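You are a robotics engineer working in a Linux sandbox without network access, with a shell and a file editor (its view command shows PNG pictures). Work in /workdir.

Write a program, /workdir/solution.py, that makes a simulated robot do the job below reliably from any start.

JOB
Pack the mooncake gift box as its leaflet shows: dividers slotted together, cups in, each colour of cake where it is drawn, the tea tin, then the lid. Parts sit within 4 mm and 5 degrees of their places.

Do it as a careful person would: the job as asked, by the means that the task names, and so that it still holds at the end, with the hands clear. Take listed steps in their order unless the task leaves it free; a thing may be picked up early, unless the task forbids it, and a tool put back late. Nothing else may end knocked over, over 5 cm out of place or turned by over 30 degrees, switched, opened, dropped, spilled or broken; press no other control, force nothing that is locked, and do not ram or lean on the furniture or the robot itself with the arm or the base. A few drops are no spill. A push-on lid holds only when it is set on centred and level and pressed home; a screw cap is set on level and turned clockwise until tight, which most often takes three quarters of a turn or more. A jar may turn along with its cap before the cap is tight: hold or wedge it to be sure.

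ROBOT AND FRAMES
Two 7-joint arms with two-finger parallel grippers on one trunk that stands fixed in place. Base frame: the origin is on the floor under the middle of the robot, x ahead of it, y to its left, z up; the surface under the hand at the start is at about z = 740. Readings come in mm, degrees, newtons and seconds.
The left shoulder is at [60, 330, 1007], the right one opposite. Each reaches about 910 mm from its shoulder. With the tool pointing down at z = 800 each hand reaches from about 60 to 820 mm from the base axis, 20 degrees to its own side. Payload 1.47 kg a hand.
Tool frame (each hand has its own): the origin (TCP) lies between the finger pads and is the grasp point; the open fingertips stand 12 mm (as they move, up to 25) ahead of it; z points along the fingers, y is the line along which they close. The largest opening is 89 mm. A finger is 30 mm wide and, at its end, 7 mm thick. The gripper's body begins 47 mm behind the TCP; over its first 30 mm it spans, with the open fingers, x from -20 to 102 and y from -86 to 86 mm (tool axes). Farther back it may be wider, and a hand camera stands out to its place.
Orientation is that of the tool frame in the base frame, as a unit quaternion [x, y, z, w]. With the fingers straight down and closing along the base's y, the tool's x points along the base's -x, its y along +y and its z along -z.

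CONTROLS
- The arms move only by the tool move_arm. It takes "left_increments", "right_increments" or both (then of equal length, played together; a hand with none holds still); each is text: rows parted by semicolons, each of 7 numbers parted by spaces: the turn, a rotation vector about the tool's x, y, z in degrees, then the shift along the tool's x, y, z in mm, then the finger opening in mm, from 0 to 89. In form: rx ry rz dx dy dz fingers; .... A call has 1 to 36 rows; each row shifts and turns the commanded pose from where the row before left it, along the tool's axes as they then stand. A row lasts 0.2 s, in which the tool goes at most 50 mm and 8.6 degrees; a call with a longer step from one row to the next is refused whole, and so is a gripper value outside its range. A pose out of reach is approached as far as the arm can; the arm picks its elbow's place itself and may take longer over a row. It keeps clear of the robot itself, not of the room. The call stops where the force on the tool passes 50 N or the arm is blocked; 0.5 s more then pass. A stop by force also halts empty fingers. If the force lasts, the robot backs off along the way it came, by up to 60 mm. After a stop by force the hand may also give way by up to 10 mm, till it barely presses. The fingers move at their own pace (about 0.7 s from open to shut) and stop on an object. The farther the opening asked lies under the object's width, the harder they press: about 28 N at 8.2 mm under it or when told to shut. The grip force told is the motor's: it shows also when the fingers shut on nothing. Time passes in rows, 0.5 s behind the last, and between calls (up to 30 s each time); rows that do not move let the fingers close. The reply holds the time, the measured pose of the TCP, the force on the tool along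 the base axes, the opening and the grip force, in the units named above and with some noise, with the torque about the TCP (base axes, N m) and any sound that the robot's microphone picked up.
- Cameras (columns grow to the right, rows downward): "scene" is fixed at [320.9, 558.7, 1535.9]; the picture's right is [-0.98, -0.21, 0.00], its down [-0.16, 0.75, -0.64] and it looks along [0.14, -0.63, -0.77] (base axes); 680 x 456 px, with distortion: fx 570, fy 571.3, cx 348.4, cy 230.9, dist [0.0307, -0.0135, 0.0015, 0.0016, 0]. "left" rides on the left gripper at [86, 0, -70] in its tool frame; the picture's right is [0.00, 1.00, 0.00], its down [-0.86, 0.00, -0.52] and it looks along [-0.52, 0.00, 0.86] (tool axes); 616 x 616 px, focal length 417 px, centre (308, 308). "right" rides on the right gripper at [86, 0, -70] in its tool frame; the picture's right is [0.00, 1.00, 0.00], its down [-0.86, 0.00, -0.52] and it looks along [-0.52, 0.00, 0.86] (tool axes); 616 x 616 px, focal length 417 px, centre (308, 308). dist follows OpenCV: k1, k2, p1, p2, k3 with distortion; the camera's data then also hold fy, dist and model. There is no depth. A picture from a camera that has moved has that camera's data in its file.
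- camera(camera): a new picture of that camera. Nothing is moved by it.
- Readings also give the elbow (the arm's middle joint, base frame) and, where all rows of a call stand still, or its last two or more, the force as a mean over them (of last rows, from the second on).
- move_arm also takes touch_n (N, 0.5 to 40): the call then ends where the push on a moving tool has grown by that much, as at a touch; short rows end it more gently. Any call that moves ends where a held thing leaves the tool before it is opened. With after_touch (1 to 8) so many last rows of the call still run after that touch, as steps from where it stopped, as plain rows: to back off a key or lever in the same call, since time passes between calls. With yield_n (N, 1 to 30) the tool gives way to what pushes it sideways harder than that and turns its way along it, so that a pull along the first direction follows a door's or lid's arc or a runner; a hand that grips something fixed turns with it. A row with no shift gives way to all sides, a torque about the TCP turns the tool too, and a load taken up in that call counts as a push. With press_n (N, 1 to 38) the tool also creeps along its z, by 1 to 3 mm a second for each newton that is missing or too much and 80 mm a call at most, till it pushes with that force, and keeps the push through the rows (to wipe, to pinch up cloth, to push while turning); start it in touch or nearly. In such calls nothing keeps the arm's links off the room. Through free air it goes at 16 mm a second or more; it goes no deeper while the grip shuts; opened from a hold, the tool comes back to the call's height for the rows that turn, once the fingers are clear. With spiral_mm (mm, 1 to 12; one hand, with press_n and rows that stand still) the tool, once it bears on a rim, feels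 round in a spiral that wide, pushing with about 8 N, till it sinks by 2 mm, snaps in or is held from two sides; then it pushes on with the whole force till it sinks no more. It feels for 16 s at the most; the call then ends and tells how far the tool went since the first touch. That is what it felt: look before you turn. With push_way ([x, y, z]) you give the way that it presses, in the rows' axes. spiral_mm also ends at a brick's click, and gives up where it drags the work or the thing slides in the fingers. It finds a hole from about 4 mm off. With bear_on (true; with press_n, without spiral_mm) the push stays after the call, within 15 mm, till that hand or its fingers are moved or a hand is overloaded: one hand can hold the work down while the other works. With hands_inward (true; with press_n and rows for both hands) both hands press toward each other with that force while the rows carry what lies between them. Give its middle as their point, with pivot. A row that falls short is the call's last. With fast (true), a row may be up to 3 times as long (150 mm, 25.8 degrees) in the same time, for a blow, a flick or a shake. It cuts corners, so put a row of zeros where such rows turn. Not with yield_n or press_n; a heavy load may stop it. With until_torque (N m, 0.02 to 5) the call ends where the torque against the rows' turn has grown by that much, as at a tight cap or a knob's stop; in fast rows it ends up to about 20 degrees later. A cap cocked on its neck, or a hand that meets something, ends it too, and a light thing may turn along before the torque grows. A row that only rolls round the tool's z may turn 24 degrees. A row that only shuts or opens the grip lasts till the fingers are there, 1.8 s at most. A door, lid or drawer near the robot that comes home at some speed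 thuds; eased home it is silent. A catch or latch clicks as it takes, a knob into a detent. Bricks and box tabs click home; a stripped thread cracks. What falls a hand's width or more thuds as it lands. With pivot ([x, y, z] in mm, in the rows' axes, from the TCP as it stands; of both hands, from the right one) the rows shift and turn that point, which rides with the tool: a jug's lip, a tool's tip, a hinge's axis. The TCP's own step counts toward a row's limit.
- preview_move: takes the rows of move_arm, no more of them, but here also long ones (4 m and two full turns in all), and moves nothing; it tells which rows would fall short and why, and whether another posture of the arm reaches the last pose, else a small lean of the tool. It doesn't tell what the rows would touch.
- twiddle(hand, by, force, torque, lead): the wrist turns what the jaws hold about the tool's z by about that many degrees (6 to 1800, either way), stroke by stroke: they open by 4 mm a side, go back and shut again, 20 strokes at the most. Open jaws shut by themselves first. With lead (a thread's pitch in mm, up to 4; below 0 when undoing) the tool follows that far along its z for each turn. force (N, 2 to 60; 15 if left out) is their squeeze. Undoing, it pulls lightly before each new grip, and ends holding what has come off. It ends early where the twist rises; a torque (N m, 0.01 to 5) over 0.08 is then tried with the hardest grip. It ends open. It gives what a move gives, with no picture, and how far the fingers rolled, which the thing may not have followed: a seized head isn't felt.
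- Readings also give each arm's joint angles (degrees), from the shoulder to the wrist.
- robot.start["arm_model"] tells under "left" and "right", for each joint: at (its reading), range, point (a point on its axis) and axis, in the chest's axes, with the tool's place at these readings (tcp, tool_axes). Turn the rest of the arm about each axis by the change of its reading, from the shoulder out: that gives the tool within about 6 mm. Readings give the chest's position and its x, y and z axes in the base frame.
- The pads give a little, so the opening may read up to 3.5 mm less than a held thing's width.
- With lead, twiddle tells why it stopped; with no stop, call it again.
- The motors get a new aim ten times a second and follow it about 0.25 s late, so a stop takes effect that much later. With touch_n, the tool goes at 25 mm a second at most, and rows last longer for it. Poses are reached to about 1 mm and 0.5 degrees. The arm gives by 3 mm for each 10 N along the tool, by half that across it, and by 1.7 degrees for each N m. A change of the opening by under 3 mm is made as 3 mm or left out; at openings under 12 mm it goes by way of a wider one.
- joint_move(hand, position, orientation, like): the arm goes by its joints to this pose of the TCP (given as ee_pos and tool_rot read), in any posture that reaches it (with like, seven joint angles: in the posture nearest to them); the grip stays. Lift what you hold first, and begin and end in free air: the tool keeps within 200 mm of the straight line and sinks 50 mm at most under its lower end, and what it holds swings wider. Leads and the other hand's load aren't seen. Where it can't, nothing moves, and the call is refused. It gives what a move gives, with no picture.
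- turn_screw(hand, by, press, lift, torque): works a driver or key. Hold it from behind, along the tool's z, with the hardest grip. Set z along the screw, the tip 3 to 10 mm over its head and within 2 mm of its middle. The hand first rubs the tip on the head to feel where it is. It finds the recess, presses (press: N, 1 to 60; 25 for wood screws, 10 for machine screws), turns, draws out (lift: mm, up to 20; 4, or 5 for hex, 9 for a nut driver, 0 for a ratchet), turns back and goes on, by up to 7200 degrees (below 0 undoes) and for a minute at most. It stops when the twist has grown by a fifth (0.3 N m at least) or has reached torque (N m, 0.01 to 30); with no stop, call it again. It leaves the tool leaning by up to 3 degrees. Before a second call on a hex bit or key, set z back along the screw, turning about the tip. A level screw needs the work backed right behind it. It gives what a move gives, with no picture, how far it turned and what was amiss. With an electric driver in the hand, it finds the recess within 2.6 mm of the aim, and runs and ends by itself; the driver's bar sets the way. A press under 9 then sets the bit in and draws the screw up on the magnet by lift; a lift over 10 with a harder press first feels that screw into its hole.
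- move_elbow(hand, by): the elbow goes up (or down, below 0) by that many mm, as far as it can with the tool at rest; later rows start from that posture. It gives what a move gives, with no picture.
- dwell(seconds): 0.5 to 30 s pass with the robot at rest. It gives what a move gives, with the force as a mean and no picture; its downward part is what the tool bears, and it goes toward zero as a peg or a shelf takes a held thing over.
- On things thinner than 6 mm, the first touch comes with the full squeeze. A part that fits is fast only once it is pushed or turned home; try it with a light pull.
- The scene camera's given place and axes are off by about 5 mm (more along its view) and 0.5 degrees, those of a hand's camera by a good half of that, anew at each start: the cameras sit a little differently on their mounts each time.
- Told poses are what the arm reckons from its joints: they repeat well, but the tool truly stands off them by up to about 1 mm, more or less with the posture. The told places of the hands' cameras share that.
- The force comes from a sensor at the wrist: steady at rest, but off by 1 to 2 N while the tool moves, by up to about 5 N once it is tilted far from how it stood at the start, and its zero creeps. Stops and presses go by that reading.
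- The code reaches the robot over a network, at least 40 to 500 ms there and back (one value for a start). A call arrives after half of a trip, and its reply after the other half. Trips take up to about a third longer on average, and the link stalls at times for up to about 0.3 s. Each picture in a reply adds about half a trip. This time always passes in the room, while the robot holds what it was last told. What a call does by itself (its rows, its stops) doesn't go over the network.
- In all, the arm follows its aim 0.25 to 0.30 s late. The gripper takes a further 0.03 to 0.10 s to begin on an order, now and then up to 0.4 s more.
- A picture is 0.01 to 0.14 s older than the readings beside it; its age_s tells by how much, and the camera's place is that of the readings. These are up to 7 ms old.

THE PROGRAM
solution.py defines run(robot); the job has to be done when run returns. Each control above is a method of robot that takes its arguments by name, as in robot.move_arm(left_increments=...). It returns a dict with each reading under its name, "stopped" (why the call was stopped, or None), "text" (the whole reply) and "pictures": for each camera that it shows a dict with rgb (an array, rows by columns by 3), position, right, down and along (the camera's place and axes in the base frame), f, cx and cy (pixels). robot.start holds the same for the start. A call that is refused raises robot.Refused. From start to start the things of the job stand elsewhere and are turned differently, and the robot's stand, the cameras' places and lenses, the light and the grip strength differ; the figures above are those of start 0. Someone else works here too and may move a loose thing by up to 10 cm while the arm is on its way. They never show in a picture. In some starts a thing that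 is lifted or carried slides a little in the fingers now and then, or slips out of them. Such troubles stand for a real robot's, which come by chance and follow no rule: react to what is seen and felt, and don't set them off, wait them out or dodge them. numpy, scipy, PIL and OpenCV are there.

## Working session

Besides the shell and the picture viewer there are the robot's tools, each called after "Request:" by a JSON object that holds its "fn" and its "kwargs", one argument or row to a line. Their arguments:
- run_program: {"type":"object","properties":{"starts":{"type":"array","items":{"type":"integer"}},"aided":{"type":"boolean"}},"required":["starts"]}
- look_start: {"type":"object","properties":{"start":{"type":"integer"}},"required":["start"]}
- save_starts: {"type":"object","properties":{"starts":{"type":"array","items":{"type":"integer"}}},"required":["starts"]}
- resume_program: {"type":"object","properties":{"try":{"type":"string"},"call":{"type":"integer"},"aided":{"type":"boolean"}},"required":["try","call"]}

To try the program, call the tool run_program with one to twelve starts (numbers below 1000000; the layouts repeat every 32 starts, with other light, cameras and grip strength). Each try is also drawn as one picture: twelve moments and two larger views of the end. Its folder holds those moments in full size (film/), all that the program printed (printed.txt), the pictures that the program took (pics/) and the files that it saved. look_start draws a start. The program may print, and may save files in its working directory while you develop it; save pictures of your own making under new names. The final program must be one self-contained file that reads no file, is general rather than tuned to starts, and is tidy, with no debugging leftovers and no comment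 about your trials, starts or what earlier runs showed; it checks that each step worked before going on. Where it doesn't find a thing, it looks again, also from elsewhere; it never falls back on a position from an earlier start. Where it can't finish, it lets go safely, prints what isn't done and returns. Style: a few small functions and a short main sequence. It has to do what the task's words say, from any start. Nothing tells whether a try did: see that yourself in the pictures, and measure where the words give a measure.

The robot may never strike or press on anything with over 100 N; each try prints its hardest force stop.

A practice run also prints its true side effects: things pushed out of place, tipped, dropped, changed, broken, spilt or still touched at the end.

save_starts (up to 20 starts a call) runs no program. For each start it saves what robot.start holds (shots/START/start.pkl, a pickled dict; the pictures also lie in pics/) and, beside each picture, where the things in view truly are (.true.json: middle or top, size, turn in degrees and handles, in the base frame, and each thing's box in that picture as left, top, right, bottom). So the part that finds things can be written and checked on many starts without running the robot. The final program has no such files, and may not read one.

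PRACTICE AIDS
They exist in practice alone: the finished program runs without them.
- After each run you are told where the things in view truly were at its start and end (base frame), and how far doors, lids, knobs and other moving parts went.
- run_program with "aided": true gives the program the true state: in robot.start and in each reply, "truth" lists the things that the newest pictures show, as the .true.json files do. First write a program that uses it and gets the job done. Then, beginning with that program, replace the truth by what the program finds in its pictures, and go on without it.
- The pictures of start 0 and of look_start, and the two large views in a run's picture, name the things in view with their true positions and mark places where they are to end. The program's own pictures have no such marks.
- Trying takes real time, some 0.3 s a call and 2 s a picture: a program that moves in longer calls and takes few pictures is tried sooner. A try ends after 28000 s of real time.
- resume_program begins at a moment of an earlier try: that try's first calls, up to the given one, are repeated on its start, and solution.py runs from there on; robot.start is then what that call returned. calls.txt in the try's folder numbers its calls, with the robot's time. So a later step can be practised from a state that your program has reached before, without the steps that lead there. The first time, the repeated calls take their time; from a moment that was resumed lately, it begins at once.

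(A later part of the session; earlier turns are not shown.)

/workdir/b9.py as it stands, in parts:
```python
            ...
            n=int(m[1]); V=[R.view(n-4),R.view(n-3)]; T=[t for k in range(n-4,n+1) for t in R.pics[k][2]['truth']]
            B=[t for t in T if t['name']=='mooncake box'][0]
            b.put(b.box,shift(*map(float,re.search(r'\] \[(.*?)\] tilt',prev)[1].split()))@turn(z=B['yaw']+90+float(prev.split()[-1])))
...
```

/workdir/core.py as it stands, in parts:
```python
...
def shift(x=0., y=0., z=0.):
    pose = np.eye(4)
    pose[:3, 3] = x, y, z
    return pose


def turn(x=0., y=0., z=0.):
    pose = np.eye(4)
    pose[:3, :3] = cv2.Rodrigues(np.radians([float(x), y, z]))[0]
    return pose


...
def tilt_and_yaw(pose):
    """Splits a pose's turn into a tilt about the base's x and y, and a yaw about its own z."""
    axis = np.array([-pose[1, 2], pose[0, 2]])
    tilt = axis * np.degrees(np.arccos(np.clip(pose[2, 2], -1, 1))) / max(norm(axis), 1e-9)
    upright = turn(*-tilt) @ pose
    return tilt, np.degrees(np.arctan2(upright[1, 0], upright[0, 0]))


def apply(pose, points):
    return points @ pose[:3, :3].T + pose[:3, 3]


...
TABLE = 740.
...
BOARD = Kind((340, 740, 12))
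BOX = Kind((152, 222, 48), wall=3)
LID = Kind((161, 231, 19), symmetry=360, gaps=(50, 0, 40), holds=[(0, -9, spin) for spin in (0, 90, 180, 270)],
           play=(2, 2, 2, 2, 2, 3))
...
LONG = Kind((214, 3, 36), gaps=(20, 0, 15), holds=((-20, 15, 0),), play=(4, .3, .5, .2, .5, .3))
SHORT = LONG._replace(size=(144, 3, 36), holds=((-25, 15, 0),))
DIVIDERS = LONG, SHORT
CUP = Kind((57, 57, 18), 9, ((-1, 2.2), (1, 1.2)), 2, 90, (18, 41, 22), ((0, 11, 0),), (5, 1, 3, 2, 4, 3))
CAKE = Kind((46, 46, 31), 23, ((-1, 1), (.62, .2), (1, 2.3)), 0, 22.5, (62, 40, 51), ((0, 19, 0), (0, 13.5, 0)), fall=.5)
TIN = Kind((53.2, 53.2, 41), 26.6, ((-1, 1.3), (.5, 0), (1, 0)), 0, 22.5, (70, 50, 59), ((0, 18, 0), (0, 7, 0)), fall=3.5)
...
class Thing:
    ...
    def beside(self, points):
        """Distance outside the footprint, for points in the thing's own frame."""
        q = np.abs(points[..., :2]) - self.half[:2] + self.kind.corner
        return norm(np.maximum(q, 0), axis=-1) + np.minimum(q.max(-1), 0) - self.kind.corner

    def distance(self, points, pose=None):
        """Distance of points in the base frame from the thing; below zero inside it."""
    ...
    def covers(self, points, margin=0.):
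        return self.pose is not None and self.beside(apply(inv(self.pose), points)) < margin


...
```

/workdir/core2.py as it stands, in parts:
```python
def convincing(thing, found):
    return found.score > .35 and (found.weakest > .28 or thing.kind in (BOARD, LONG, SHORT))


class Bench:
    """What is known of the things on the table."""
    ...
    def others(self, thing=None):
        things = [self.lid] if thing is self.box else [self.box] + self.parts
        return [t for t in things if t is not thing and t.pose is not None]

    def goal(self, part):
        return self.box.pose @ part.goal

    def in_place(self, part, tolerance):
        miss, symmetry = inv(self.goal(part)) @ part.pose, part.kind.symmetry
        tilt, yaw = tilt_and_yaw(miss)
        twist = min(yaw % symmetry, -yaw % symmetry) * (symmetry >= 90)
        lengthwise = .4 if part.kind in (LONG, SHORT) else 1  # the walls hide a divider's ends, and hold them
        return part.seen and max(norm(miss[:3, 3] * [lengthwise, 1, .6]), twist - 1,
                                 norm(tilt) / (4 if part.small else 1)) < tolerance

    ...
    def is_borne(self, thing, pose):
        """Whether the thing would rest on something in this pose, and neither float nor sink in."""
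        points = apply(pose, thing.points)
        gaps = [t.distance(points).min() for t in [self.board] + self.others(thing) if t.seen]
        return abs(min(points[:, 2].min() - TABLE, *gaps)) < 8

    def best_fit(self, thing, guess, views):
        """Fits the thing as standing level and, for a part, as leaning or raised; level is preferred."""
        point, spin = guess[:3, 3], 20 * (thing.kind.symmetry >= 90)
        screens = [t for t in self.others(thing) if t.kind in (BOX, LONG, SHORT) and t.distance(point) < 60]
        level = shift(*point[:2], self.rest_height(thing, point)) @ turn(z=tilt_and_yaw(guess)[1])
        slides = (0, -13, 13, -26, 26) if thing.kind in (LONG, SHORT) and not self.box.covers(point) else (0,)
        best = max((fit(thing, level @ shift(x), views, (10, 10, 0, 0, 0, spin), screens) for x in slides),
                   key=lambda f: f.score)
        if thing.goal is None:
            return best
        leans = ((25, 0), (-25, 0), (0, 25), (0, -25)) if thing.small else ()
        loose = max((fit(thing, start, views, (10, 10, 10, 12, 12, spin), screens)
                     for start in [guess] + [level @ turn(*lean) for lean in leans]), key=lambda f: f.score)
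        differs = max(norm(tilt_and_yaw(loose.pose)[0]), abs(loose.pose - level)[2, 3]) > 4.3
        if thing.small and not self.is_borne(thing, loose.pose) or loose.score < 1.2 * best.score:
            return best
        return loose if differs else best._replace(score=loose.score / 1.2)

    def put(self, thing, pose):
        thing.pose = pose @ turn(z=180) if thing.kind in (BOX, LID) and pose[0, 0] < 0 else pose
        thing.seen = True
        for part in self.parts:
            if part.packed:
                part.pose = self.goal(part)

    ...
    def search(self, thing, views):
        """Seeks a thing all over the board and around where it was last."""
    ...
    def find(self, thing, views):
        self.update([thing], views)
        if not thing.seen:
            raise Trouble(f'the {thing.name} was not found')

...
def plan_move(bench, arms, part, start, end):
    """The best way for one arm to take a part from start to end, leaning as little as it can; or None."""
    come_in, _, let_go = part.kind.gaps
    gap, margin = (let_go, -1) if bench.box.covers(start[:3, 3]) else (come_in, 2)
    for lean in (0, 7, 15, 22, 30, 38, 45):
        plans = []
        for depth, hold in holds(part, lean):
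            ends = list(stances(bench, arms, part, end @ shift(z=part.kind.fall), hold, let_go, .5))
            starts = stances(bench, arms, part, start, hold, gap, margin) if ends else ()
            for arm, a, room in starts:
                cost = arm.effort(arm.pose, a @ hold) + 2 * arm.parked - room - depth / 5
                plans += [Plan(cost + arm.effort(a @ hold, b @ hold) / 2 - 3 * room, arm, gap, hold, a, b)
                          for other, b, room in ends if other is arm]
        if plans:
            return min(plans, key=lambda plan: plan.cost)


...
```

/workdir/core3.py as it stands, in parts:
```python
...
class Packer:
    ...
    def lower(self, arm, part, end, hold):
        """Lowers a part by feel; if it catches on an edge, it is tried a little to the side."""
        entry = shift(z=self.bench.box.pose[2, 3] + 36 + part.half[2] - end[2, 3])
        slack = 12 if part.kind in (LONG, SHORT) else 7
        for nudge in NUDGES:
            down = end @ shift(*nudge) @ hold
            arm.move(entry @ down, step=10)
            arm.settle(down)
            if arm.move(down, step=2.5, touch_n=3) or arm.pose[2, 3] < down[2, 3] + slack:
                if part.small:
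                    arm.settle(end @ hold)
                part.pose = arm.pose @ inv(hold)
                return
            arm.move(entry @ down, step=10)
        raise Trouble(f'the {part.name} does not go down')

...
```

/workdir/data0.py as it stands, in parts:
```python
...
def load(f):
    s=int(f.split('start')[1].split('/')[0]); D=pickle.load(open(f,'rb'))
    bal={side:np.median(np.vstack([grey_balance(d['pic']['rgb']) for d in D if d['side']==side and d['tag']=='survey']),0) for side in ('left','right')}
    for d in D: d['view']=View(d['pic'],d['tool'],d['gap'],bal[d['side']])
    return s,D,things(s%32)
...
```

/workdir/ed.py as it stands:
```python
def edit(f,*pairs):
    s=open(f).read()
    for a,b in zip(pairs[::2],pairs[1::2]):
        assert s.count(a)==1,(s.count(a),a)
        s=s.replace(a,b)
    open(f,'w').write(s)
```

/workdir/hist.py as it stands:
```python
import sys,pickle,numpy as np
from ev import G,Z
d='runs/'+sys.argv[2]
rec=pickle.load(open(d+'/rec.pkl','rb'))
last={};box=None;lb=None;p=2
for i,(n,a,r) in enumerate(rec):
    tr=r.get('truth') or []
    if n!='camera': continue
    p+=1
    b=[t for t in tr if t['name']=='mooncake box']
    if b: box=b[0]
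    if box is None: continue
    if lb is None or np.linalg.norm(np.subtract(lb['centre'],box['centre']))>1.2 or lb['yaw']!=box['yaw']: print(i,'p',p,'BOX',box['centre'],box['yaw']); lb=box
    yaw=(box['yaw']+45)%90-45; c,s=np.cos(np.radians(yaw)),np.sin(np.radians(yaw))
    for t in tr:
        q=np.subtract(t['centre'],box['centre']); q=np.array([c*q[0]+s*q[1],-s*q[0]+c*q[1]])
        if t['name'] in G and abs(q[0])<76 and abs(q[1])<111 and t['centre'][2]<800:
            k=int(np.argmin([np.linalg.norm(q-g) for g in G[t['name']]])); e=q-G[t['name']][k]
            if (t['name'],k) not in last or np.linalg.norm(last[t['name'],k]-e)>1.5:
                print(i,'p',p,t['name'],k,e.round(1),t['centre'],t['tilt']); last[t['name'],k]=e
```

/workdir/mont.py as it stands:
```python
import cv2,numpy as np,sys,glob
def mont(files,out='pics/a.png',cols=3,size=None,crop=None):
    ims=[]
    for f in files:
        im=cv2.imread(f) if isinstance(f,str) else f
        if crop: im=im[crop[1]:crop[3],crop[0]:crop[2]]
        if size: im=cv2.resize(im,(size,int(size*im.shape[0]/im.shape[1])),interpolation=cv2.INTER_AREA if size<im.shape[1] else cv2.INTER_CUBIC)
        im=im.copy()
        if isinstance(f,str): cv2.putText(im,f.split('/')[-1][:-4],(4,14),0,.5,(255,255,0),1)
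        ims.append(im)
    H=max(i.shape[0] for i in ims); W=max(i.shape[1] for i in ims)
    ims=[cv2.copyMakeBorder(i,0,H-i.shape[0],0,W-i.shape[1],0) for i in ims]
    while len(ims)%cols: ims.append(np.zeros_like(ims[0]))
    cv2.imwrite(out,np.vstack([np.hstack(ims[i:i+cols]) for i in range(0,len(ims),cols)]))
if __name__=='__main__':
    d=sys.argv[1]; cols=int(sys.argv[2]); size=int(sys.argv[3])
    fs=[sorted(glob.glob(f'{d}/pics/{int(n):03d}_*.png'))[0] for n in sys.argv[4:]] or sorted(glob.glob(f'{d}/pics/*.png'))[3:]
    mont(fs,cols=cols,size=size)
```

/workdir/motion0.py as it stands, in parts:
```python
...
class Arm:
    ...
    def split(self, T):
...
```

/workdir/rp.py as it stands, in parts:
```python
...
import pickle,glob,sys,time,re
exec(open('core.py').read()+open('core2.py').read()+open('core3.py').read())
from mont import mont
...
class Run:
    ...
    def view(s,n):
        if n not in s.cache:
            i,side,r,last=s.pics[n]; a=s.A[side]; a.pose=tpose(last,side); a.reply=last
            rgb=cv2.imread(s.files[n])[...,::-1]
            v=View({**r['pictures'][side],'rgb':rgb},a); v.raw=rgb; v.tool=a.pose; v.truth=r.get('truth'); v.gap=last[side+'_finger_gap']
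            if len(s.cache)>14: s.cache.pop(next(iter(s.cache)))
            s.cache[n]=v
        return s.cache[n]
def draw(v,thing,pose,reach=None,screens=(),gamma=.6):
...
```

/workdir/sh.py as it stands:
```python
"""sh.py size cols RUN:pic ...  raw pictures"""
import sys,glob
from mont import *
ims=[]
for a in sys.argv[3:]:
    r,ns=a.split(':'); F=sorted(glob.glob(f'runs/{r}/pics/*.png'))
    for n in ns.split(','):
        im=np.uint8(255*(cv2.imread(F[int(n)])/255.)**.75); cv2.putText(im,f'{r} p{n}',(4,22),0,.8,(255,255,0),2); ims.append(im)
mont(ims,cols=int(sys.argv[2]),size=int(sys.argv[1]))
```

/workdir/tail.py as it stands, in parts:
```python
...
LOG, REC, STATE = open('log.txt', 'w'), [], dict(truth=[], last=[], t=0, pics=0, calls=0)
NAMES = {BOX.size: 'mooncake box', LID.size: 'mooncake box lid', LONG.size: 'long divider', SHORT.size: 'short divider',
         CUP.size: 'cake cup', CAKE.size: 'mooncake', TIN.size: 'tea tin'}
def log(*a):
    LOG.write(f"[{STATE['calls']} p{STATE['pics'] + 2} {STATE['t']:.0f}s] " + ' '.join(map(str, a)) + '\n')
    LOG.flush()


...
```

View /workdir/pics/a.png

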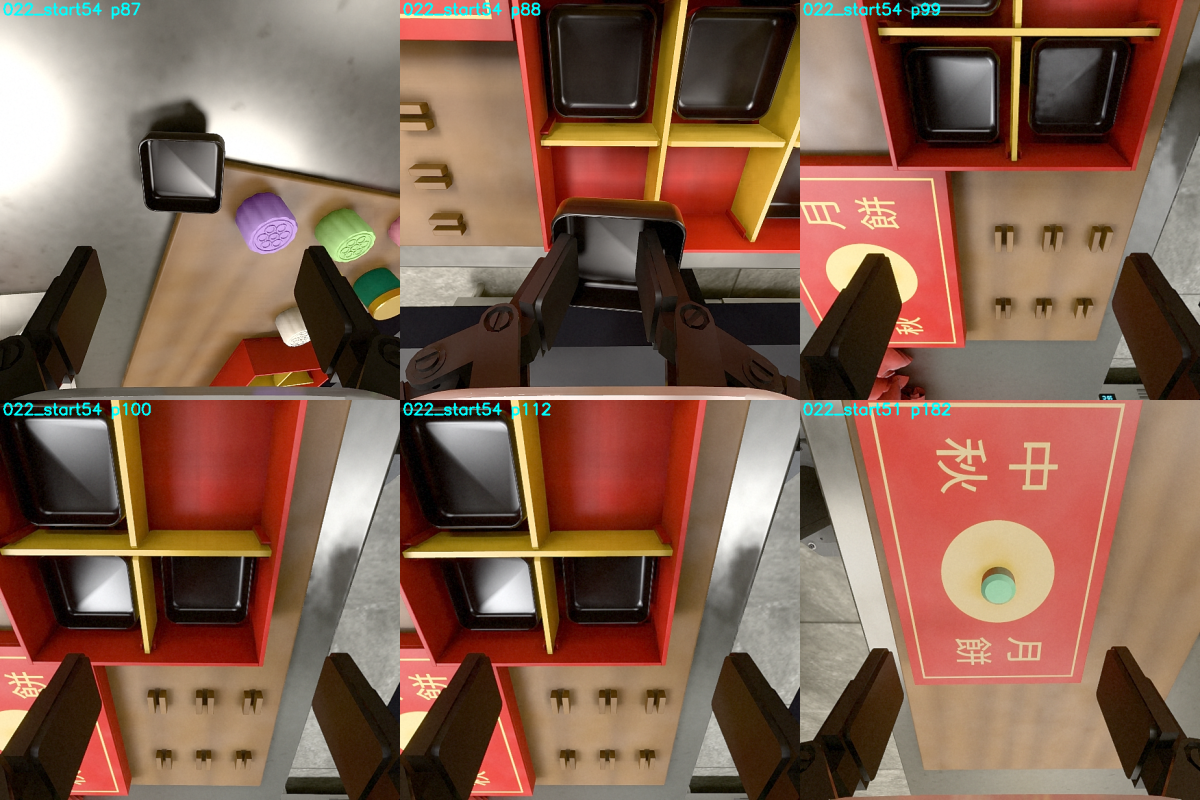

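```bash
cd /workdir && cat > rr.py <<'E'
import sys,pickle,numpy as np
rec=pickle.load(open(f'runs/{sys.argv[1]}/rec.pkl','rb'))
for i in range(int(sys.argv[2]),int(sys.argv[3])+1):
    n,a,r=rec[i]
    if n=='camera': print(i,'camera'); continue
    s='left' if 'left_increments' in a or a.get('hand')=='left' else 'right'
    rows=a.get(s+'_increments','').split(';')
    print(i,n,s,len(rows),rows[-1],'|',r['t'],r[s+'_ee_pos'],r[s+'_finger_gap'],r[s+'_contact_force'],r[s+'_torque'],(r['stopped'] or '')[:200])
E
python3 rr.py 022_start54 355 359; python3 rr.py 022_start54 387 390; python3 rr.py 022_start54 425 428; python3 rr.py 022_start56 227 230; python3 sh.py 400 2 022_start56:65,66,70,71
```

```text
355 move_arm left 4 0.000 0.000 0.000 0.000 0.000 11.837 89.000 | 746.3 [416.9, 130.4, 862.9] 88.8 [0.6, 0.4, -0.4] [-0.08, 0.11, 0.0] 
356 camera
357 move_arm left 3 0.000 0.000 0.000 0.000 0.000 11.837 22.000 | 748.7 [416.4, 130.3, 862.8] 22.0 [0.7, 0.6, -0.4] [-0.11, 0.1, 0.02] 
358 move_arm left 16 0.000 0.000 0.000 0.000 0.000 4.400 22.000 | 752.9 [416.9, 131.2, 791.3] 21.6 [0.0, 0.3, 0.8] [-0.09, 0.04, 0.01] stopped in row 16 (left hand): the force on the tool changed by as much as was asked; the commanded pose now lies on the row's line, as far along as the tool got
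359 move_arm left 3 0.000 0.000 0.000 -0.000 0.000 -27.500 22.000 | 754.4 [416.3, 130.3, 862.7] 22.0 [0.5, 0.2, -0.8] [-0.04, 0.1, 0.02] 
387 camera
388 move_arm left 3 0.000 0.000 0.000 0.000 -0.000 11.837 22.000 | 816.8 [416.6, 130.6, 863.0] 21.6 [0.7, 0.7, -0.4] [-0.13, 0.13, 0.02] 
389 move_arm left 16 0.000 0.000 0.000 0.000 -0.000 4.400 22.000 | 821.0 [417.0, 131.5, 790.7] 21.6 [0.5, 0.4, -0.1] [-0.07, 0.07, 0.02] stopped in row 16 (left hand): the force on the tool changed by as much as was asked; the commanded pose now lies on the row's line, as far along as the tool got
390 move_arm left 3 0 0 0 0 0 0 41 | 822.9 [417.1, 131.4, 790.7] 41.2 [0.6, 0.4, -0.4] [-0.08, 0.08, 0.02] 
425 camera
426 move_arm left 3 0.000 0.000 0.000 0.000 0.000 11.837 22.000 | 906.8 [414.5, 131.1, 862.6] 22.4 [0.7, 0.1, -0.6] [-0.03, 0.12, 0.03] 
427 move_arm left 16 0.000 0.000 0.000 -0.000 0.000 4.400 22.000 | 910.9 [415.0, 130.6, 786.0] 22.4 [0.9, 0.2, -0.4] [-0.05, 0.16, 0.02] 
428 move_arm left 3 0 0 0 0 0 0 41 | 912.7 [414.7, 130.6, 785.7] 41.6 [0.6, 0.3, -0.5] [-0.07, 0.11, 0.03] 
227 camera
228 move_arm right 4 0.000 0.000 0.000 -0.776 -0.539 10.982 22.000 | 412.2 [618.0, 36.5, 863.7] 21.7 [-1.0, -0.1, 0.1] [0.01, -0.14, 0.0] 
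229 move_arm right 16 0.000 0.000 0.000 -0.000 -0.000 4.400 22.000 | 416.1 [619.6, 37.0, 792.8] 21.7 [-0.6, -0.1, 0.9] [0.01, -0.14, -0.02] stopped in row 16 (right hand): the force on the tool changed by as much as was asked; the commanded pose now lies on the row's line, as far along as the tool got
230 move_arm right 3 0.000 0.000 0.000 1.937 1.345 -27.399 22.000 | 417.5 [617.9, 36.5, 864.0] 21.7 [-0.8, 0.1, 0.2] [-0.01, -0.12, -0.01] 
```

View /workdir/pics/a.png

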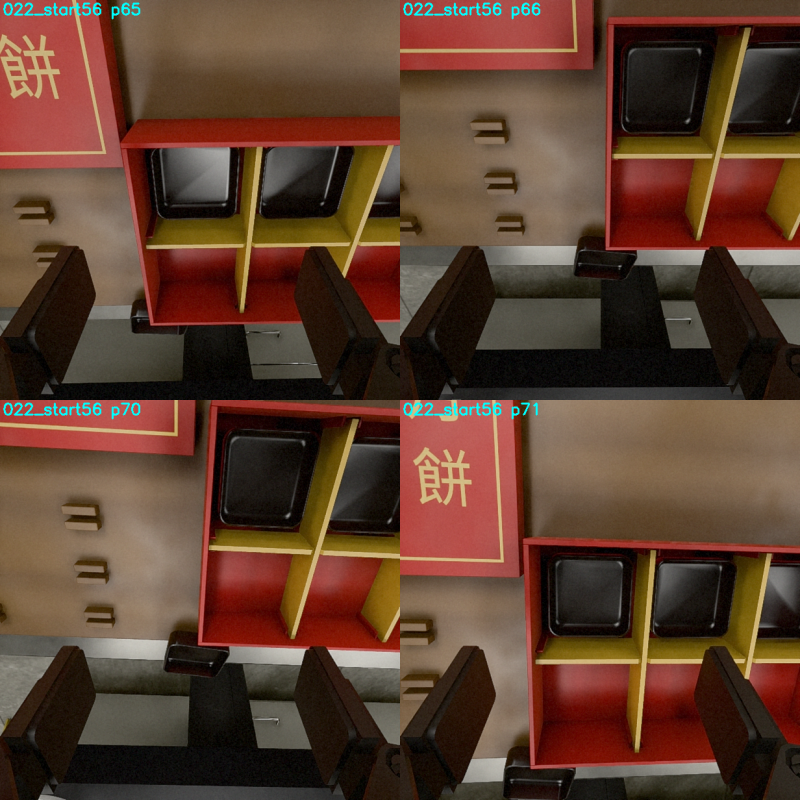

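```bash
cd /workdir && cat > x6.py <<'E'
import sys,pickle,numpy as np,glob,re
from scipy.spatial.transform import Rotation
for d in sorted(glob.glob('runs/01[6-9]*')+glob.glob('runs/02*')):
    try: rec=pickle.load(open(d+'/rec.pkl','rb'))
    except Exception: continue
    for i,(n,a,r) in enumerate(rec):
        if a.get('touch_n')==4:
            s='left' if 'left_increments' in a else 'right'
            rows=np.array([list(map(float,x.split())) for x in a[s+'_increments'].split(';')]); p=rec[i-1][2]
            if r['stopped'] or rows[-1,6] in(22,51,59):
                way=np.linalg.norm(np.subtract(r[s+'_ee_pos'],p[s+'_ee_pos']))
                print(d[5:],i,'gap',rows[-1,6],'rows',len(rows),(r['stopped'] or 'no stop')[:17],'short by %.1f'%(np.linalg.norm(rows[:,3:6].sum(0))-way),r[s+'_ee_pos'],np.subtract(r[s+'_contact_force'],p[s+'_contact_force']).round(1),np.subtract(r[s+'_torque'],p[s+'_torque']).round(2),Rotation.from_quat(r[s+'_tool_rot']).as_matrix()[:,1].round(2))
E
python3 x6.py; python3 hist.py none 022_start54 | head -30
```

```text
019_start1 212 gap 22.0 rows 17 no stop short by -0.3 [577.4, 81.6, 786.1] [ 0.2 -0.2  0.1] [0.05 0.02 0.  ] [-0. -1.  0.]
019_start10 486 gap 59.0 rows 17 no stop short by 0.9 [473.2, 59.8, 813.4] [0.4 0.4 2.2] [ 0.06  0.06 -0.01] [-1.   -0.06 -0.  ]
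019_start10 527 gap 59.0 rows 17 stopped in row 17 short by 0.7 [473.6, 60.0, 813.4] [-0.3 -0.4  1.2] [ 0.06 -0.02 -0.02] [-1.   -0.06  0.  ]
019_start4 240 gap 18.0 rows 17 stopped in row 17 short by -0.8 [751.3, -206.8, 783.1] [ 0.  -0.2  0.2] [0.02 0.03 0.  ] [ 0.06 -1.   -0.  ]
019_start4 300 gap 18.0 rows 16 stopped in row 16 short by 1.2 [713.4, 62.2, 784.0] [ 0.1 -0.3  0.6] [0.   0.01 0.01] [ 0.34 -0.94  0.  ]
022_start54 358 gap 22.0 rows 16 stopped in row 16 short by 5.4 [416.9, 131.2, 791.3] [-0.7 -0.3  1.2] [ 0.02 -0.06 -0.01] [-1.    0.02 -0.  ]
022_start54 389 gap 22.0 rows 16 stopped in row 16 short by 4.6 [417.0, 131.5, 790.7] [-0.2 -0.3  0.3] [ 0.06 -0.06  0.  ] [-1.    0.01 -0.  ]
022_start54 427 gap 22.0 rows 16 no stop short by 0.2 [415.0, 130.6, 786.0] [0.2 0.1 0.2] [-0.02  0.04 -0.01] [-1.   -0.01 -0.  ]
022_start56 229 gap 22.0 rows 16 stopped in row 16 short by 5.9 [619.6, 37.0, 792.8] [0.4 0.  0.8] [ 0.    0.   -0.02] [ 0.   -1.    0.05]
4 p 3 BOX [453.0, 63.0, 776.0] -91.0
53 p 22 long divider 0 [0. 0.] [454.0, 63.0, 774.0] 0
80 p 30 short divider 0 [-1.4 -0.5] [452.0, 26.0, 774.0] 0
105 p 38 BOX [454.0, 62.0, 776.0] -91.0
105 p 38 short divider 1 [-0.6  0.5] [454.0, 99.0, 774.0] 0
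142 p 49 cake cup 0 [0.  0.6] [490.0, -11.0, 765.0] 0
179 p 60 cake cup 1 [-0.2 -0.4] [491.0, 61.0, 765.0] 0
216 p 71 cake cup 2 [ 0.5 -0.3] [493.0, 134.0, 765.0] 0
246 p 79 cake cup 3 [-0.5 -0.7] [415.0, -11.0, 765.0] 0
332 p 89 cake cup 4 [-1.9 -4.7] [416.0, 131.0, 765.0] 0
440 p 127 cake cup 4 [-0.   0.4] [417.0, 136.0, 765.0] 0
473 p 135 mooncake 0 [ 0.  -0.4] [489.0, -12.0, 775.0] 0
510 p 146 mooncake 1 [-0.3  0.6] [490.0, 62.0, 775.0] 0
538 p 154 mooncake 2 [0.5 0.7] [492.0, 135.0, 775.0] 0
567 p 162 mooncake 3 [0.5 0.3] [415.0, -10.0, 775.0] 0
594 p 170 mooncake 4 [-0.   0.4] [417.0, 136.0, 775.0] 0
623 p 178 tea tin 0 [1.2 0.4] [417.0, 63.0, 776.0] 0
```

```bash
cd /workdir && cat > d4.py <<'E'
"""d4.py RUN 'part name' pics : the fits of one measurement, drawn"""
from rp import *
NAMES = {LID.size:'mooncake box lid',LONG.size: 'long divider', SHORT.size: 'short divider', CUP.size: 'cake cup', CAKE.size: 'mooncake', TIN.size: 'tea tin'}
R=Run(sys.argv[1]); ns=list(map(int,sys.argv[3].split(','))); V=[R.view(n) for n in ns]
b=Bench(); b.find(b.board,[R.view(n) for n in (3,4,5,6)])
prev=[l for l in R.log.split('\n') if re.search('rebox|calib',l) and int(re.search(r' p(\d+)',l)[1])<=ns[-1]+3][-1]
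B=[t for n in range(3,ns[-1]) for t in R.pics[n][2]['truth'] if t['name']=='mooncake box'][-1]
part=[p for p in b.parts if p.name==sys.argv[2]][0]
for p in b.parts[:b.parts.index(part)]: p.packed=p.seen=True
b.put(b.box,shift(*map(float,re.search(r'\] \[([^\[]*?)\] tilt',prev)[1].split()))@turn(z=B['yaw']+90+float(prev.split()[-1])))
guess=b.goal(part) if len(sys.argv)<5 else eval(sys.argv[4])
old=fit; F=[]
def fit(*a,**k):
    f=old(*a,**k); F.append((f,a[4])); print(f.pose[:3,3],tilt_and_yaw(f.pose),'%.2f/%.2f/%.2f'%f[:3],b.is_borne(part,f.pose)); return f
f=b.best_fit(part,guess,V); print('->',f.pose[:3,3],tilt_and_yaw(f.pose)[0])
lo=max(F[1:],key=lambda f:f[0].score)
mont([draw(v,s,g[0].pose,4,g[1]) for g in (F[0],lo) for s in part.shapes for v in V][:4],cols=2,size=600)
E
python3 d4.py 022_start56 'cup for the green cake' 65,66; cp pics/a.png pics/b.png; python3 d4.py 022_start56 'cup for the green cake' 70,71
```

```text
-> [616.   34.  763.6] [ -3.3 -16.9]
-> [620.9  34.5 765. ] [-0.  0.]Traceback (most recent call last):
  File "/workdir/d4.py", line 16, in <module>
    lo=max(F[1:],key=lambda f:f[0].score)
ValueError: max() iterable argument is empty
Traceback (most recent call last):
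  File "/workdir/d4.py", line 16, in <module>
    lo=max(F[1:],key=lambda f:f[0].score)
ValueError: max() iterable argument is empty
```

View /workdir/pics/b.png

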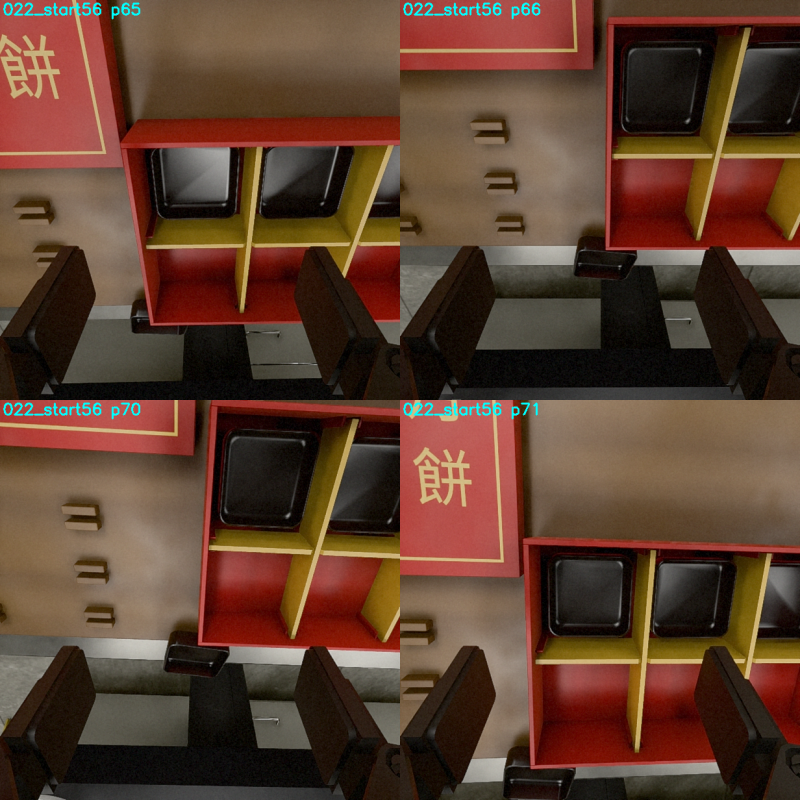

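```bash
cd /workdir && sed -i 's/^f=b.best_fit(part,guess,V)/import rp; rp.fit=fit\nf=b.best_fit(part,guess,V)/' d4.py && python3 d4.py 022_start56 'cup for the green cake' 70,71;  python3 d4.py 022_start56 'cup for the green cake' 65,66
```

```text
[620.9  34.5 765. ] (array([-0.,  0.]), np.float64(-0.5695291284016888)) 0.67/0.69/0.64 True
[618.1  33.2 762.1] (array([5.6, 3.4]), np.float64(-7.945613937330183)) 0.51/0.53/0.48 True
[621.5  34.3 766.5] (array([9.2, 1.5]), np.float64(-3.4527680231555533)) 0.62/0.69/0.58 True
[620.6  40.2 764.7] (array([-18.7,   1.6]), np.float64(-0.010421234144997387)) 0.41/0.60/0.41 True
[626.4  38.1 779.3] (array([-1.1, 14.1]), np.float64(-0.8367260617903824)) 0.52/0.68/0.41 True
[621.3  34.9 766.9] (array([-2.6, -8. ]), np.float64(0.6461510059479517)) 0.69/0.69/0.64 True
-> [620.9  34.5 765. ] [-0.  0.]
[617.6  34.5 765. ] (array([-0.,  0.]), np.float64(-0.3198312854713196)) 0.52/0.59/0.41 True
[617.3  34.  763.6] (array([-3.6, -4.4]), np.float64(0.6897530978440717)) 0.59/0.66/0.49 True
[617.2  32.  763.5] (array([18.5, -0.3]), np.float64(-6.0331870826715805)) 0.50/0.57/0.50 True
[616.5  40.4 761. ] (array([-19.7,   1.5]), np.float64(0.8523328352344391)) 0.49/0.47/0.44 True
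[627.7  35.2 771.6] (array([-4. , 22.8]), np.float64(-2.0125835478235565)) 0.53/0.45/0.43 True
[616.   34.  763.6] (array([ -3.3, -16.9]), np.float64(1.7779139915762552)) 0.65/0.63/0.54 True
-> [616.   34.  763.6] [ -3.3 -16.9]
```

View /workdir/pics/a.png

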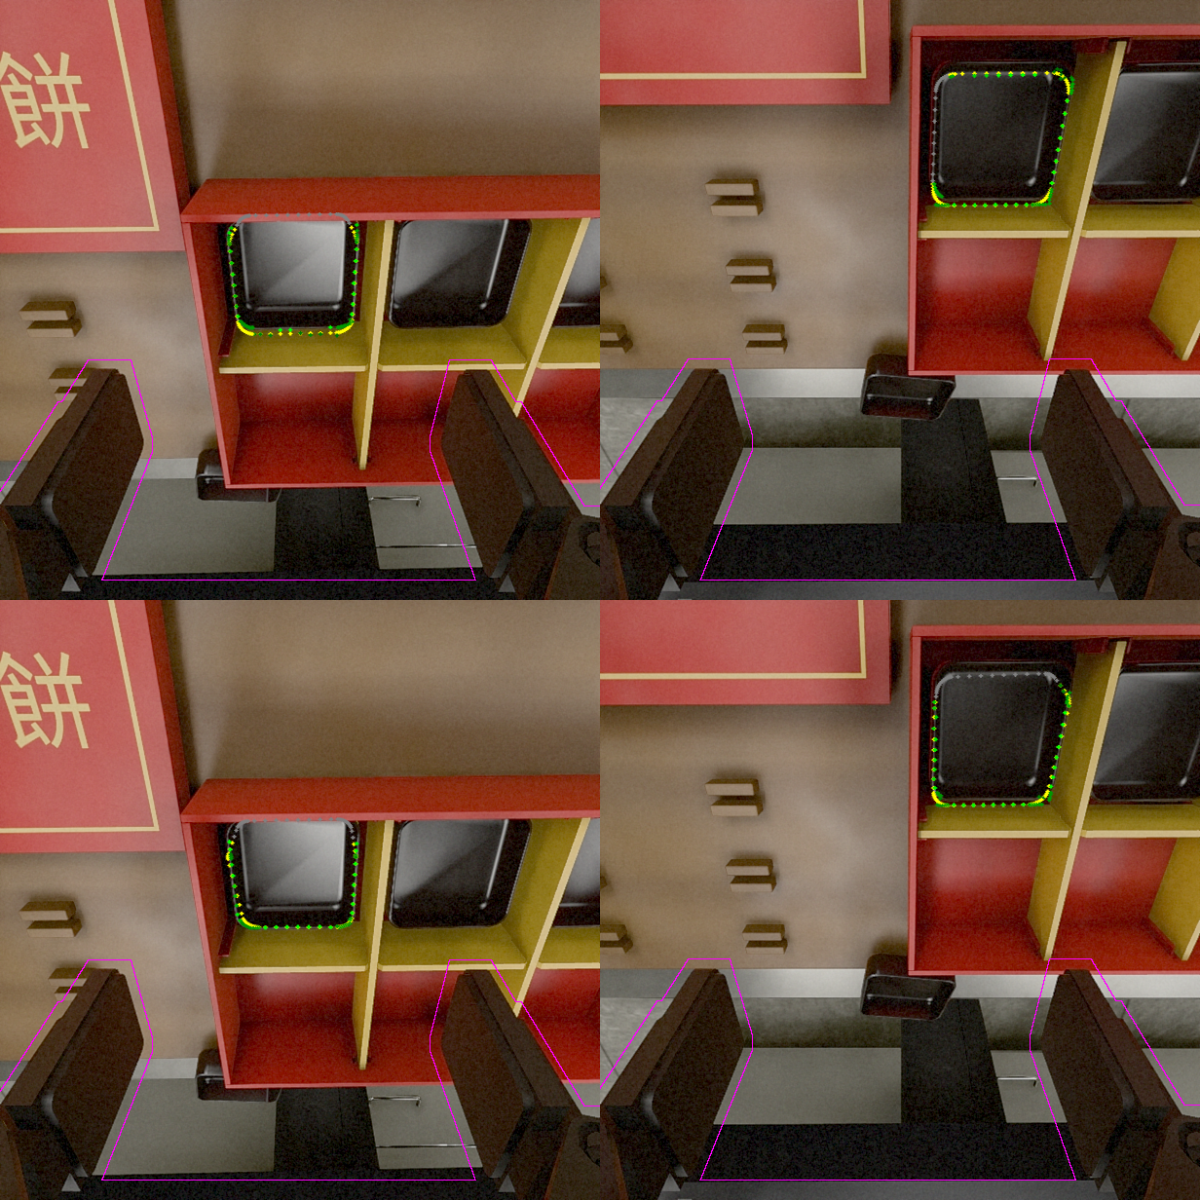

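```bash
cd /workdir && python3 d4.py 022_start54 'cup for the purple cake' 84,85 'shift(681.7,-302.4,761)@turn(z=13)'; python3 d4.py 022_start54 'cup for the purple cake' 84,85,86,87 'shift(681.7,-302.4,761)@turn(z=13)';  python3 d4.py 022_start54 'cup for the purple cake' 86,87 'shift(681.7,-302.4,761)@turn(z=13)'
```

```text
[ 682.1 -303.   761. ] (array([-0.,  0.]), np.float64(16.49638377931228)) 0.53/0.63/0.51 True
[ 681.7 -302.4  761.1] (array([ 2.4, 11.5]), np.float64(15.544810238983937)) 0.69/0.70/0.65 True
[ 683.  -301.6  764.8] (array([11.6, 14.8]), np.float64(14.96193508207546)) 0.66/0.57/0.56 True
[ 681.7 -303.5  760.4] (array([-18.8,   6.1]), np.float64(19.11004039171981)) 0.67/0.65/0.59 True
[ 680.8 -302.9  759.8] (array([ 0.2, 25.1]), np.float64(13.846702921422567)) 0.61/0.70/0.53 True
[ 683.2 -302.7  765.8] (array([  4.7, -10.2]), np.float64(15.966465857208217)) 0.57/0.65/0.48 True
-> [ 681.7 -302.4  761.1] [ 2.4 11.5]
[ 682.3 -303.   761. ] (array([-0.,  0.]), np.float64(16.16682537582997)) 0.49/0.40/0.45 True
[ 681.3 -303.3  759.2] (array([-1.4, 12.9]), np.float64(16.039954261535883)) 0.63/0.56/0.61 True
[ 681.3 -303.2  759.4] (array([ 1. , 12.9]), np.float64(15.535918465359606)) 0.62/0.54/0.62 True
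[ 681.6 -303.1  760.5] (array([-16.3,   8.2]), np.float64(18.56667430529447)) 0.54/0.30/0.54 True
[ 681.3 -303.3  759.2] (array([-1.3, 14.8]), np.float64(15.517064692180806)) 0.62/0.62/0.61 True
[ 682.7 -302.9  764.2] (array([ 6.3, -8.2]), np.float64(14.830441523622408)) 0.53/0.41/0.45 True
-> [ 681.3 -303.3  759.2] [-1.4 12.9]
[ 683.1 -303.5  761. ] (array([-0.,  0.]), np.float64(13.80981262326797)) 0.52/0.46/0.44 True
[ 681.5 -303.6  759.3] (array([-1.2, 11. ]), np.float64(15.169542119750991)) 0.61/0.58/0.59 True
[ 680.6 -303.2  757.3] (array([25.4, 18. ]), np.float64(10.394598378410722)) 0.48/0.60/0.47 True
[ 683.  -302.8  764.2] (array([-17.7,   2.8]), np.float64(16.8568767309102)) 0.47/0.44/0.42 True
[ 681.5 -303.5  759.7] (array([-2. , 15.5]), np.float64(15.039424017272756)) 0.60/0.62/0.54 True
[ 682.5 -303.3  763.9] (array([  5.3, -11.7]), np.float64(14.404280376290547)) 0.48/0.40/0.34 True
-> [ 683.1 -303.5  761. ] [-0.  0.]
```

View /workdir/pics/a.png

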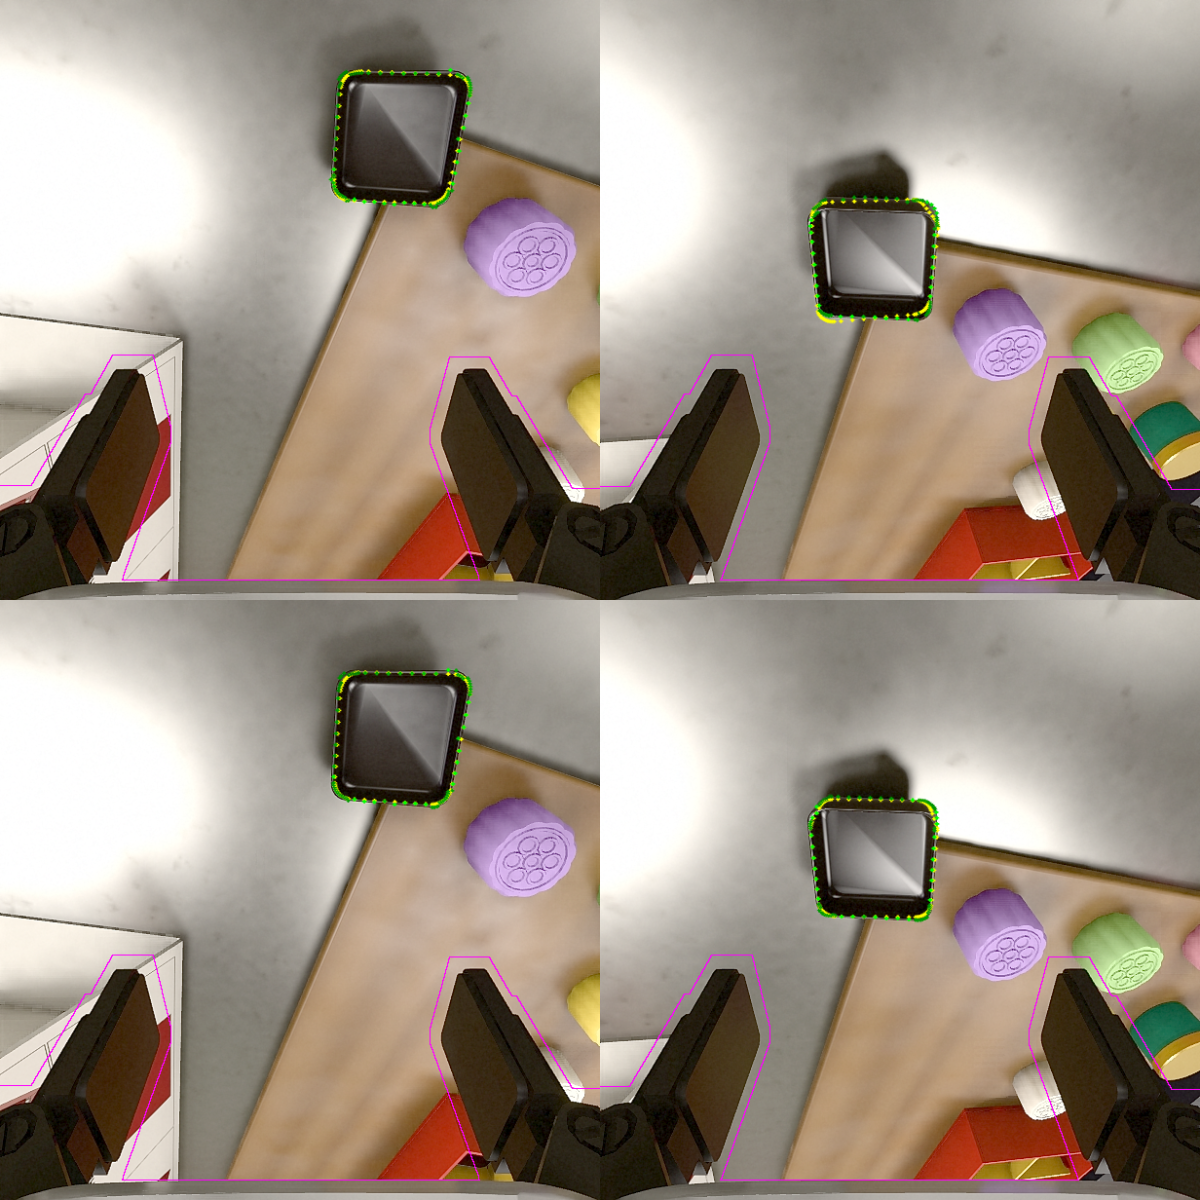

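```bash
cd /workdir && python3 - <<'E'
from ed import edit
edit('core2.py',"thing.kind in (BOARD, LONG, SHORT))","thing.kind is BOARD)",
"part.kind in (LONG, SHORT) else 1","part.kind in DIVIDERS else 1",
'''        points = apply(pose, thing.points)
        gaps = [t.distance(points).min() for t in [self.board] + self.others(thing) if t.seen]
        return abs(min(points[:, 2].min() - TABLE, *gaps)) < 8
''','''        points = apply(pose, thing.points)
        ground = TABLE + BOARD.size[2] * self.board.covers(points, -12) + BOX.wall * self.box.covers(points)
        gaps = [t.distance(points) for t in [self.board] + self.others(thing) if t.seen]
        return -5 < np.min([points[:, 2] - ground] + gaps) < 8
''',"if thing.kind in (LONG, SHORT) and not self.box","if thing.kind in DIVIDERS and not self.box",
"gap, margin = (let_go, -1) if","gap, margin = (min(come_in, let_go), -1) if")
edit('core3.py',"slack = 12 if part.kind in (LONG, SHORT) else 7","slack = 16 if part.kind in DIVIDERS else 7  # a divider may have slid down unseen")
E
cat > b11.py <<'E'
"""Close looks on the board: level against leaning."""
from rp import *
import rp
NAMES = {CUP.size: 'cake cup', CAKE.size: 'mooncake', TIN.size: 'tea tin'}
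old=fit; F=[]
def fit2(*a,**k):
    f=old(*a,**k); F.append(f); return f
rp.fit=fit2; out=[]
for d in sorted(sum((glob.glob('runs/'+p) for p in sys.argv[2:]),[])):
    R=Run(d[5:]); b=Bench(); b.find(b.board,[R.view(n) for n in (3,4,5,6)]); L=R.log.split('\n')
    for prev,l in zip(L,L[1:]):
        m=re.search(r'\[(\d+) p(\d+) \d+s\]   track (.*?) True \S+ \[(.*?)\]',l)
        if not m or 'togoal' in l or prev.startswith(f'[{m[1]} '): continue
        part=[p for p in b.parts+[b.box] if p.name==m[3]][0]
        if not part.small: continue
        n=int(m[2]); V=[R.view(n-1),R.view(n)]; p=np.array(m[4].split(),float)
        t=min([t for v in V for t in v.truth if t['name']==NAMES[part.kind.size]],key=lambda t:norm(p-t['centre']))
        F.clear(); f=b.best_fit(part,shift(*p)@turn(z=t['yaw']),V); lo=max(F[1:6],key=lambda f:f.score)
        out.append((d[5:],n,part.name,b.board.beside(apply(inv(b.board.pose),p)),t['tilt'],norm(tilt_and_yaw(lo.pose)[0]),lo.score/F[0].score,b.is_borne(part,lo.pose),norm(F[0].pose[:3,3]-t['centre']),norm(lo.pose[:3,3]-t['centre']),F[0].score))
pickle.dump(out,open(sys.argv[1],'wb'))
E
(python3 b11.py /tmp/a.pkl '019*' '021_start4*' > o1.txt 2>&1 &) ; timeout 560 python3 b11.py /tmp/b.pkl '021_start50' '022_start5[1-8]'; cat o1.txt
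```

```text
(no output)
```

```bash
cd /workdir && while pgrep -f "python3 b11" >/dev/null; do sleep 3; [ -f /tmp/a.pkl ] && break; done; python3 - <<'E'
import pickle,numpy as np
o=pickle.load(open('/tmp/a.pkl','rb'))+pickle.load(open('/tmp/b.pkl','rb'))
print(len(o))
for r in sorted(o,key=lambda r:r[3]):
    if r[4]>2 or r[3]>-10 or (r[6]>1.1 and r[5]>4): print(r[0],r[1],r[2][:18],'edge %.0f tt %.0f fit %.0f ratio %.2f %s e %.1f %.1f s %.2f'%r[3:])
E
```

```text
Traceback (most recent call last):
  File "<stdin>", line 2, in <module>
FileNotFoundError: [Errno 2] No such file or directory: '/tmp/a.pkl'
```

```bash
cd /workdir && ps aux | grep b11 | head; ls -la /tmp/*.pkl; cat o1.txt; nproc; env | grep -i thread
```

```text
agent     3594  0.0  0.0   4320  2668 ?        S    23:41   0:00 grep b11
-rw-r--r-- 1 agent agent 14190 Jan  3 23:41 /tmp/b.pkl
2
```

```bash
cd /workdir && for i in $(seq 60); do [ -f /tmp/a.pkl ] && break; sleep 3; done; python3 - <<'E'
import pickle,numpy as np
o=pickle.load(open('/tmp/a.pkl','rb'))+pickle.load(open('/tmp/b.pkl','rb'))
print(len(o))
for r in sorted(o,key=lambda r:r[3]):
    if r[4]>2 or r[3]>-10 or (r[6]>1.1 and r[5]>4): print(r[0],r[1],r[2][:18],'edge %.0f tt %.0f fit %.0f ratio %.2f %s e %.1f %.1f s %.2f'%r[3:])
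E
```

```text
222
019_start4 102 cup for the white  edge -100 tt 0 fit 7 ratio 1.13 True e 1.1 1.5 s 0.70
021_start4 74 cup for the green  edge -97 tt 0 fit 8 ratio 1.13 True e 1.6 2.0 s 0.63
022_start56 63 cup for the green  edge -75 tt 0 fit 4 ratio 1.15 True e 0.4 2.3 s 0.55
022_start56 94 cup for the purple edge -20 tt 0 fit 4 ratio 1.19 True e 0.9 3.1 s 0.53
021_start4 117 green cake edge -9 tt 0 fit 2 ratio 1.02 True e 1.0 0.9 s 0.82
021_start50 95 pink cake edge -8 tt 0 fit 2 ratio 1.04 True e 0.9 1.6 s 0.82
022_start58 71 cup for the white  edge -7 tt 0 fit 6 ratio 1.25 True e 0.6 1.8 s 0.59
021_start49 119 purple cake edge -7 tt 0 fit 3 ratio 1.05 True e 0.7 1.6 s 0.79
022_start57 132 purple cake edge -6 tt 0 fit 4 ratio 1.06 True e 0.8 0.9 s 0.79
021_start50 103 green cake edge -6 tt 0 fit 2 ratio 1.04 True e 1.1 1.5 s 0.80
021_start44 67 cup for the pink c edge -3 tt 0 fit 1 ratio 1.01 True e 1.8 2.0 s 0.74
019_start4 137 green cake edge -3 tt 0 fit 1 ratio 1.03 True e 2.6 3.0 s 0.82
021_start46 119 purple cake edge -3 tt 0 fit 3 ratio 1.05 True e 0.7 1.1 s 0.79
021_start47 109 green cake edge -2 tt 0 fit 3 ratio 1.04 True e 0.6 0.8 s 0.80
019_start4 75 cup for the yellow edge -2 tt 0 fit 12 ratio 1.11 False e 1.9 2.0 s 0.57
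022_start51 92 cup for the purple edge -2 tt 0 fit 1 ratio 1.03 True e 0.9 1.0 s 0.85
022_start53 63 cup for the green  edge -1 tt 0 fit 1 ratio 1.03 True e 0.6 1.3 s 0.83
019_start1 127 white cake edge -1 tt 0 fit 6 ratio 1.04 True e 2.2 3.0 s 0.44
022_start52 103 green cake edge -1 tt 0 fit 2 ratio 1.02 True e 0.8 0.9 s 0.78
019_start1 95 yellow cake edge -0 tt 0 fit 3 ratio 1.06 True e 3.7 4.0 s 0.74
021_start4 55 cup for the yellow edge 0 tt 0 fit 2 ratio 1.03 True e 0.5 0.6 s 0.78
021_start46 71 cup for the white  edge 4 tt 18 fit 20 ratio 1.82 True e 2.7 3.1 s 0.37
019_start9 73 cup for the white  edge 6 tt 17 fit 19 ratio 1.55 True e 2.6 2.8 s 0.44
019_start23 86 cup for the purple edge 7 tt 16 fit 8 ratio 1.19 True e 2.0 1.3 s 0.59
019_start10 79 cup for the purple edge 9 tt 19 fit 11 ratio 1.34 True e 3.4 2.6 s 0.52
022_start56 83 cup for the white  edge 9 tt 18 fit 19 ratio 1.93 True e 3.7 0.9 s 0.32
019_start23 102 pink cake edge 9 tt 29 fit 30 ratio 2.13 True e 4.2 1.5 s 0.39
019_start23 121 white cake edge 9 tt 26 fit 29 ratio 1.86 True e 5.3 1.9 s 0.34
022_start54 85 cup for the purple edge 9 tt 16 fit 12 ratio 1.31 True e 3.2 3.2 s 0.53
022_start52 79 cup for the purple edge 10 tt 20 fit 20 ratio 1.40 True e 4.3 3.3 s 0.53
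019_start23 110 green cake edge 10 tt 28 fit 25 ratio 1.93 True e 3.5 0.9 s 0.41
021_start50 119 purple cake edge 11 tt 29 fit 31 ratio 1.80 True e 4.2 0.9 s 0.48
022_start54 87 cup for the purple edge 11 tt 16 fit 11 ratio 1.15 True e 3.7 1.6 s 0.53
019_start1 87 cup for the purple edge 12 tt 17 fit 14 ratio 1.54 True e 3.0 2.0 s 0.47
021_start46 95 pink cake edge 12 tt 25 fit 27 ratio 1.96 True e 4.8 0.4 s 0.44
021_start48 95 pink cake edge 12 tt 32 fit 32 ratio 1.77 True e 4.2 1.4 s 0.45
022_start53 114 white cake edge 12 tt 26 fit 28 ratio 1.95 True e 5.1 2.7 s 0.35
019_start10 95 pink cake edge 12 tt 27 fit 29 ratio 1.68 True e 4.9 2.8 s 0.47
021_start47 136 tea tin edge 12 tt 25 fit 25 ratio 2.23 True e 7.1 0.1 s 0.40
021_start47 125 purple cake edge 13 tt 23 fit 23 ratio 2.14 True e 4.6 0.5 s 0.39
021_start50 130 tea tin edge 15 tt 22 fit 21 ratio 2.22 True e 6.8 0.8 s 0.39
019_start10 122 purple cake edge 15 tt 21 fit 23 ratio 1.85 True e 6.3 1.5 s 0.44
022_start58 119 purple cake edge 15 tt 22 fit 24 ratio 2.00 True e 5.6 0.7 s 0.44
021_start48 119 purple cake edge 15 tt 22 fit 24 ratio 1.56 True e 4.5 1.7 s 0.50
019_start10 124 purple cake edge 15 tt 21 fit 23 ratio 1.68 True e 5.8 2.4 s 0.49
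019_start4 129 pink cake edge 16 tt 22 fit 25 ratio 1.65 True e 7.0 2.0 s 0.45
022_start52 95 pink cake edge 16 tt 22 fit 24 ratio 1.95 True e 6.9 1.3 s 0.40
021_start4 109 pink cake edge 16 tt 22 fit 24 ratio 1.85 True e 7.3 0.6 s 0.43
021_start47 98 pink cake edge 16 tt 22 fit 25 ratio 1.74 True e 7.5 0.6 s 0.50
022_start57 121 white cake edge 17 tt 22 fit 24 ratio 1.76 True e 7.8 1.4 s 0.32
019_start4 183 tea tin edge 19 tt 18 fit 19 ratio 1.69 True e 8.5 3.3 s 0.52
021_start4 187 tea tin edge 19 tt 18 fit 18 ratio 1.68 True e 7.6 0.1 s 0.51
```

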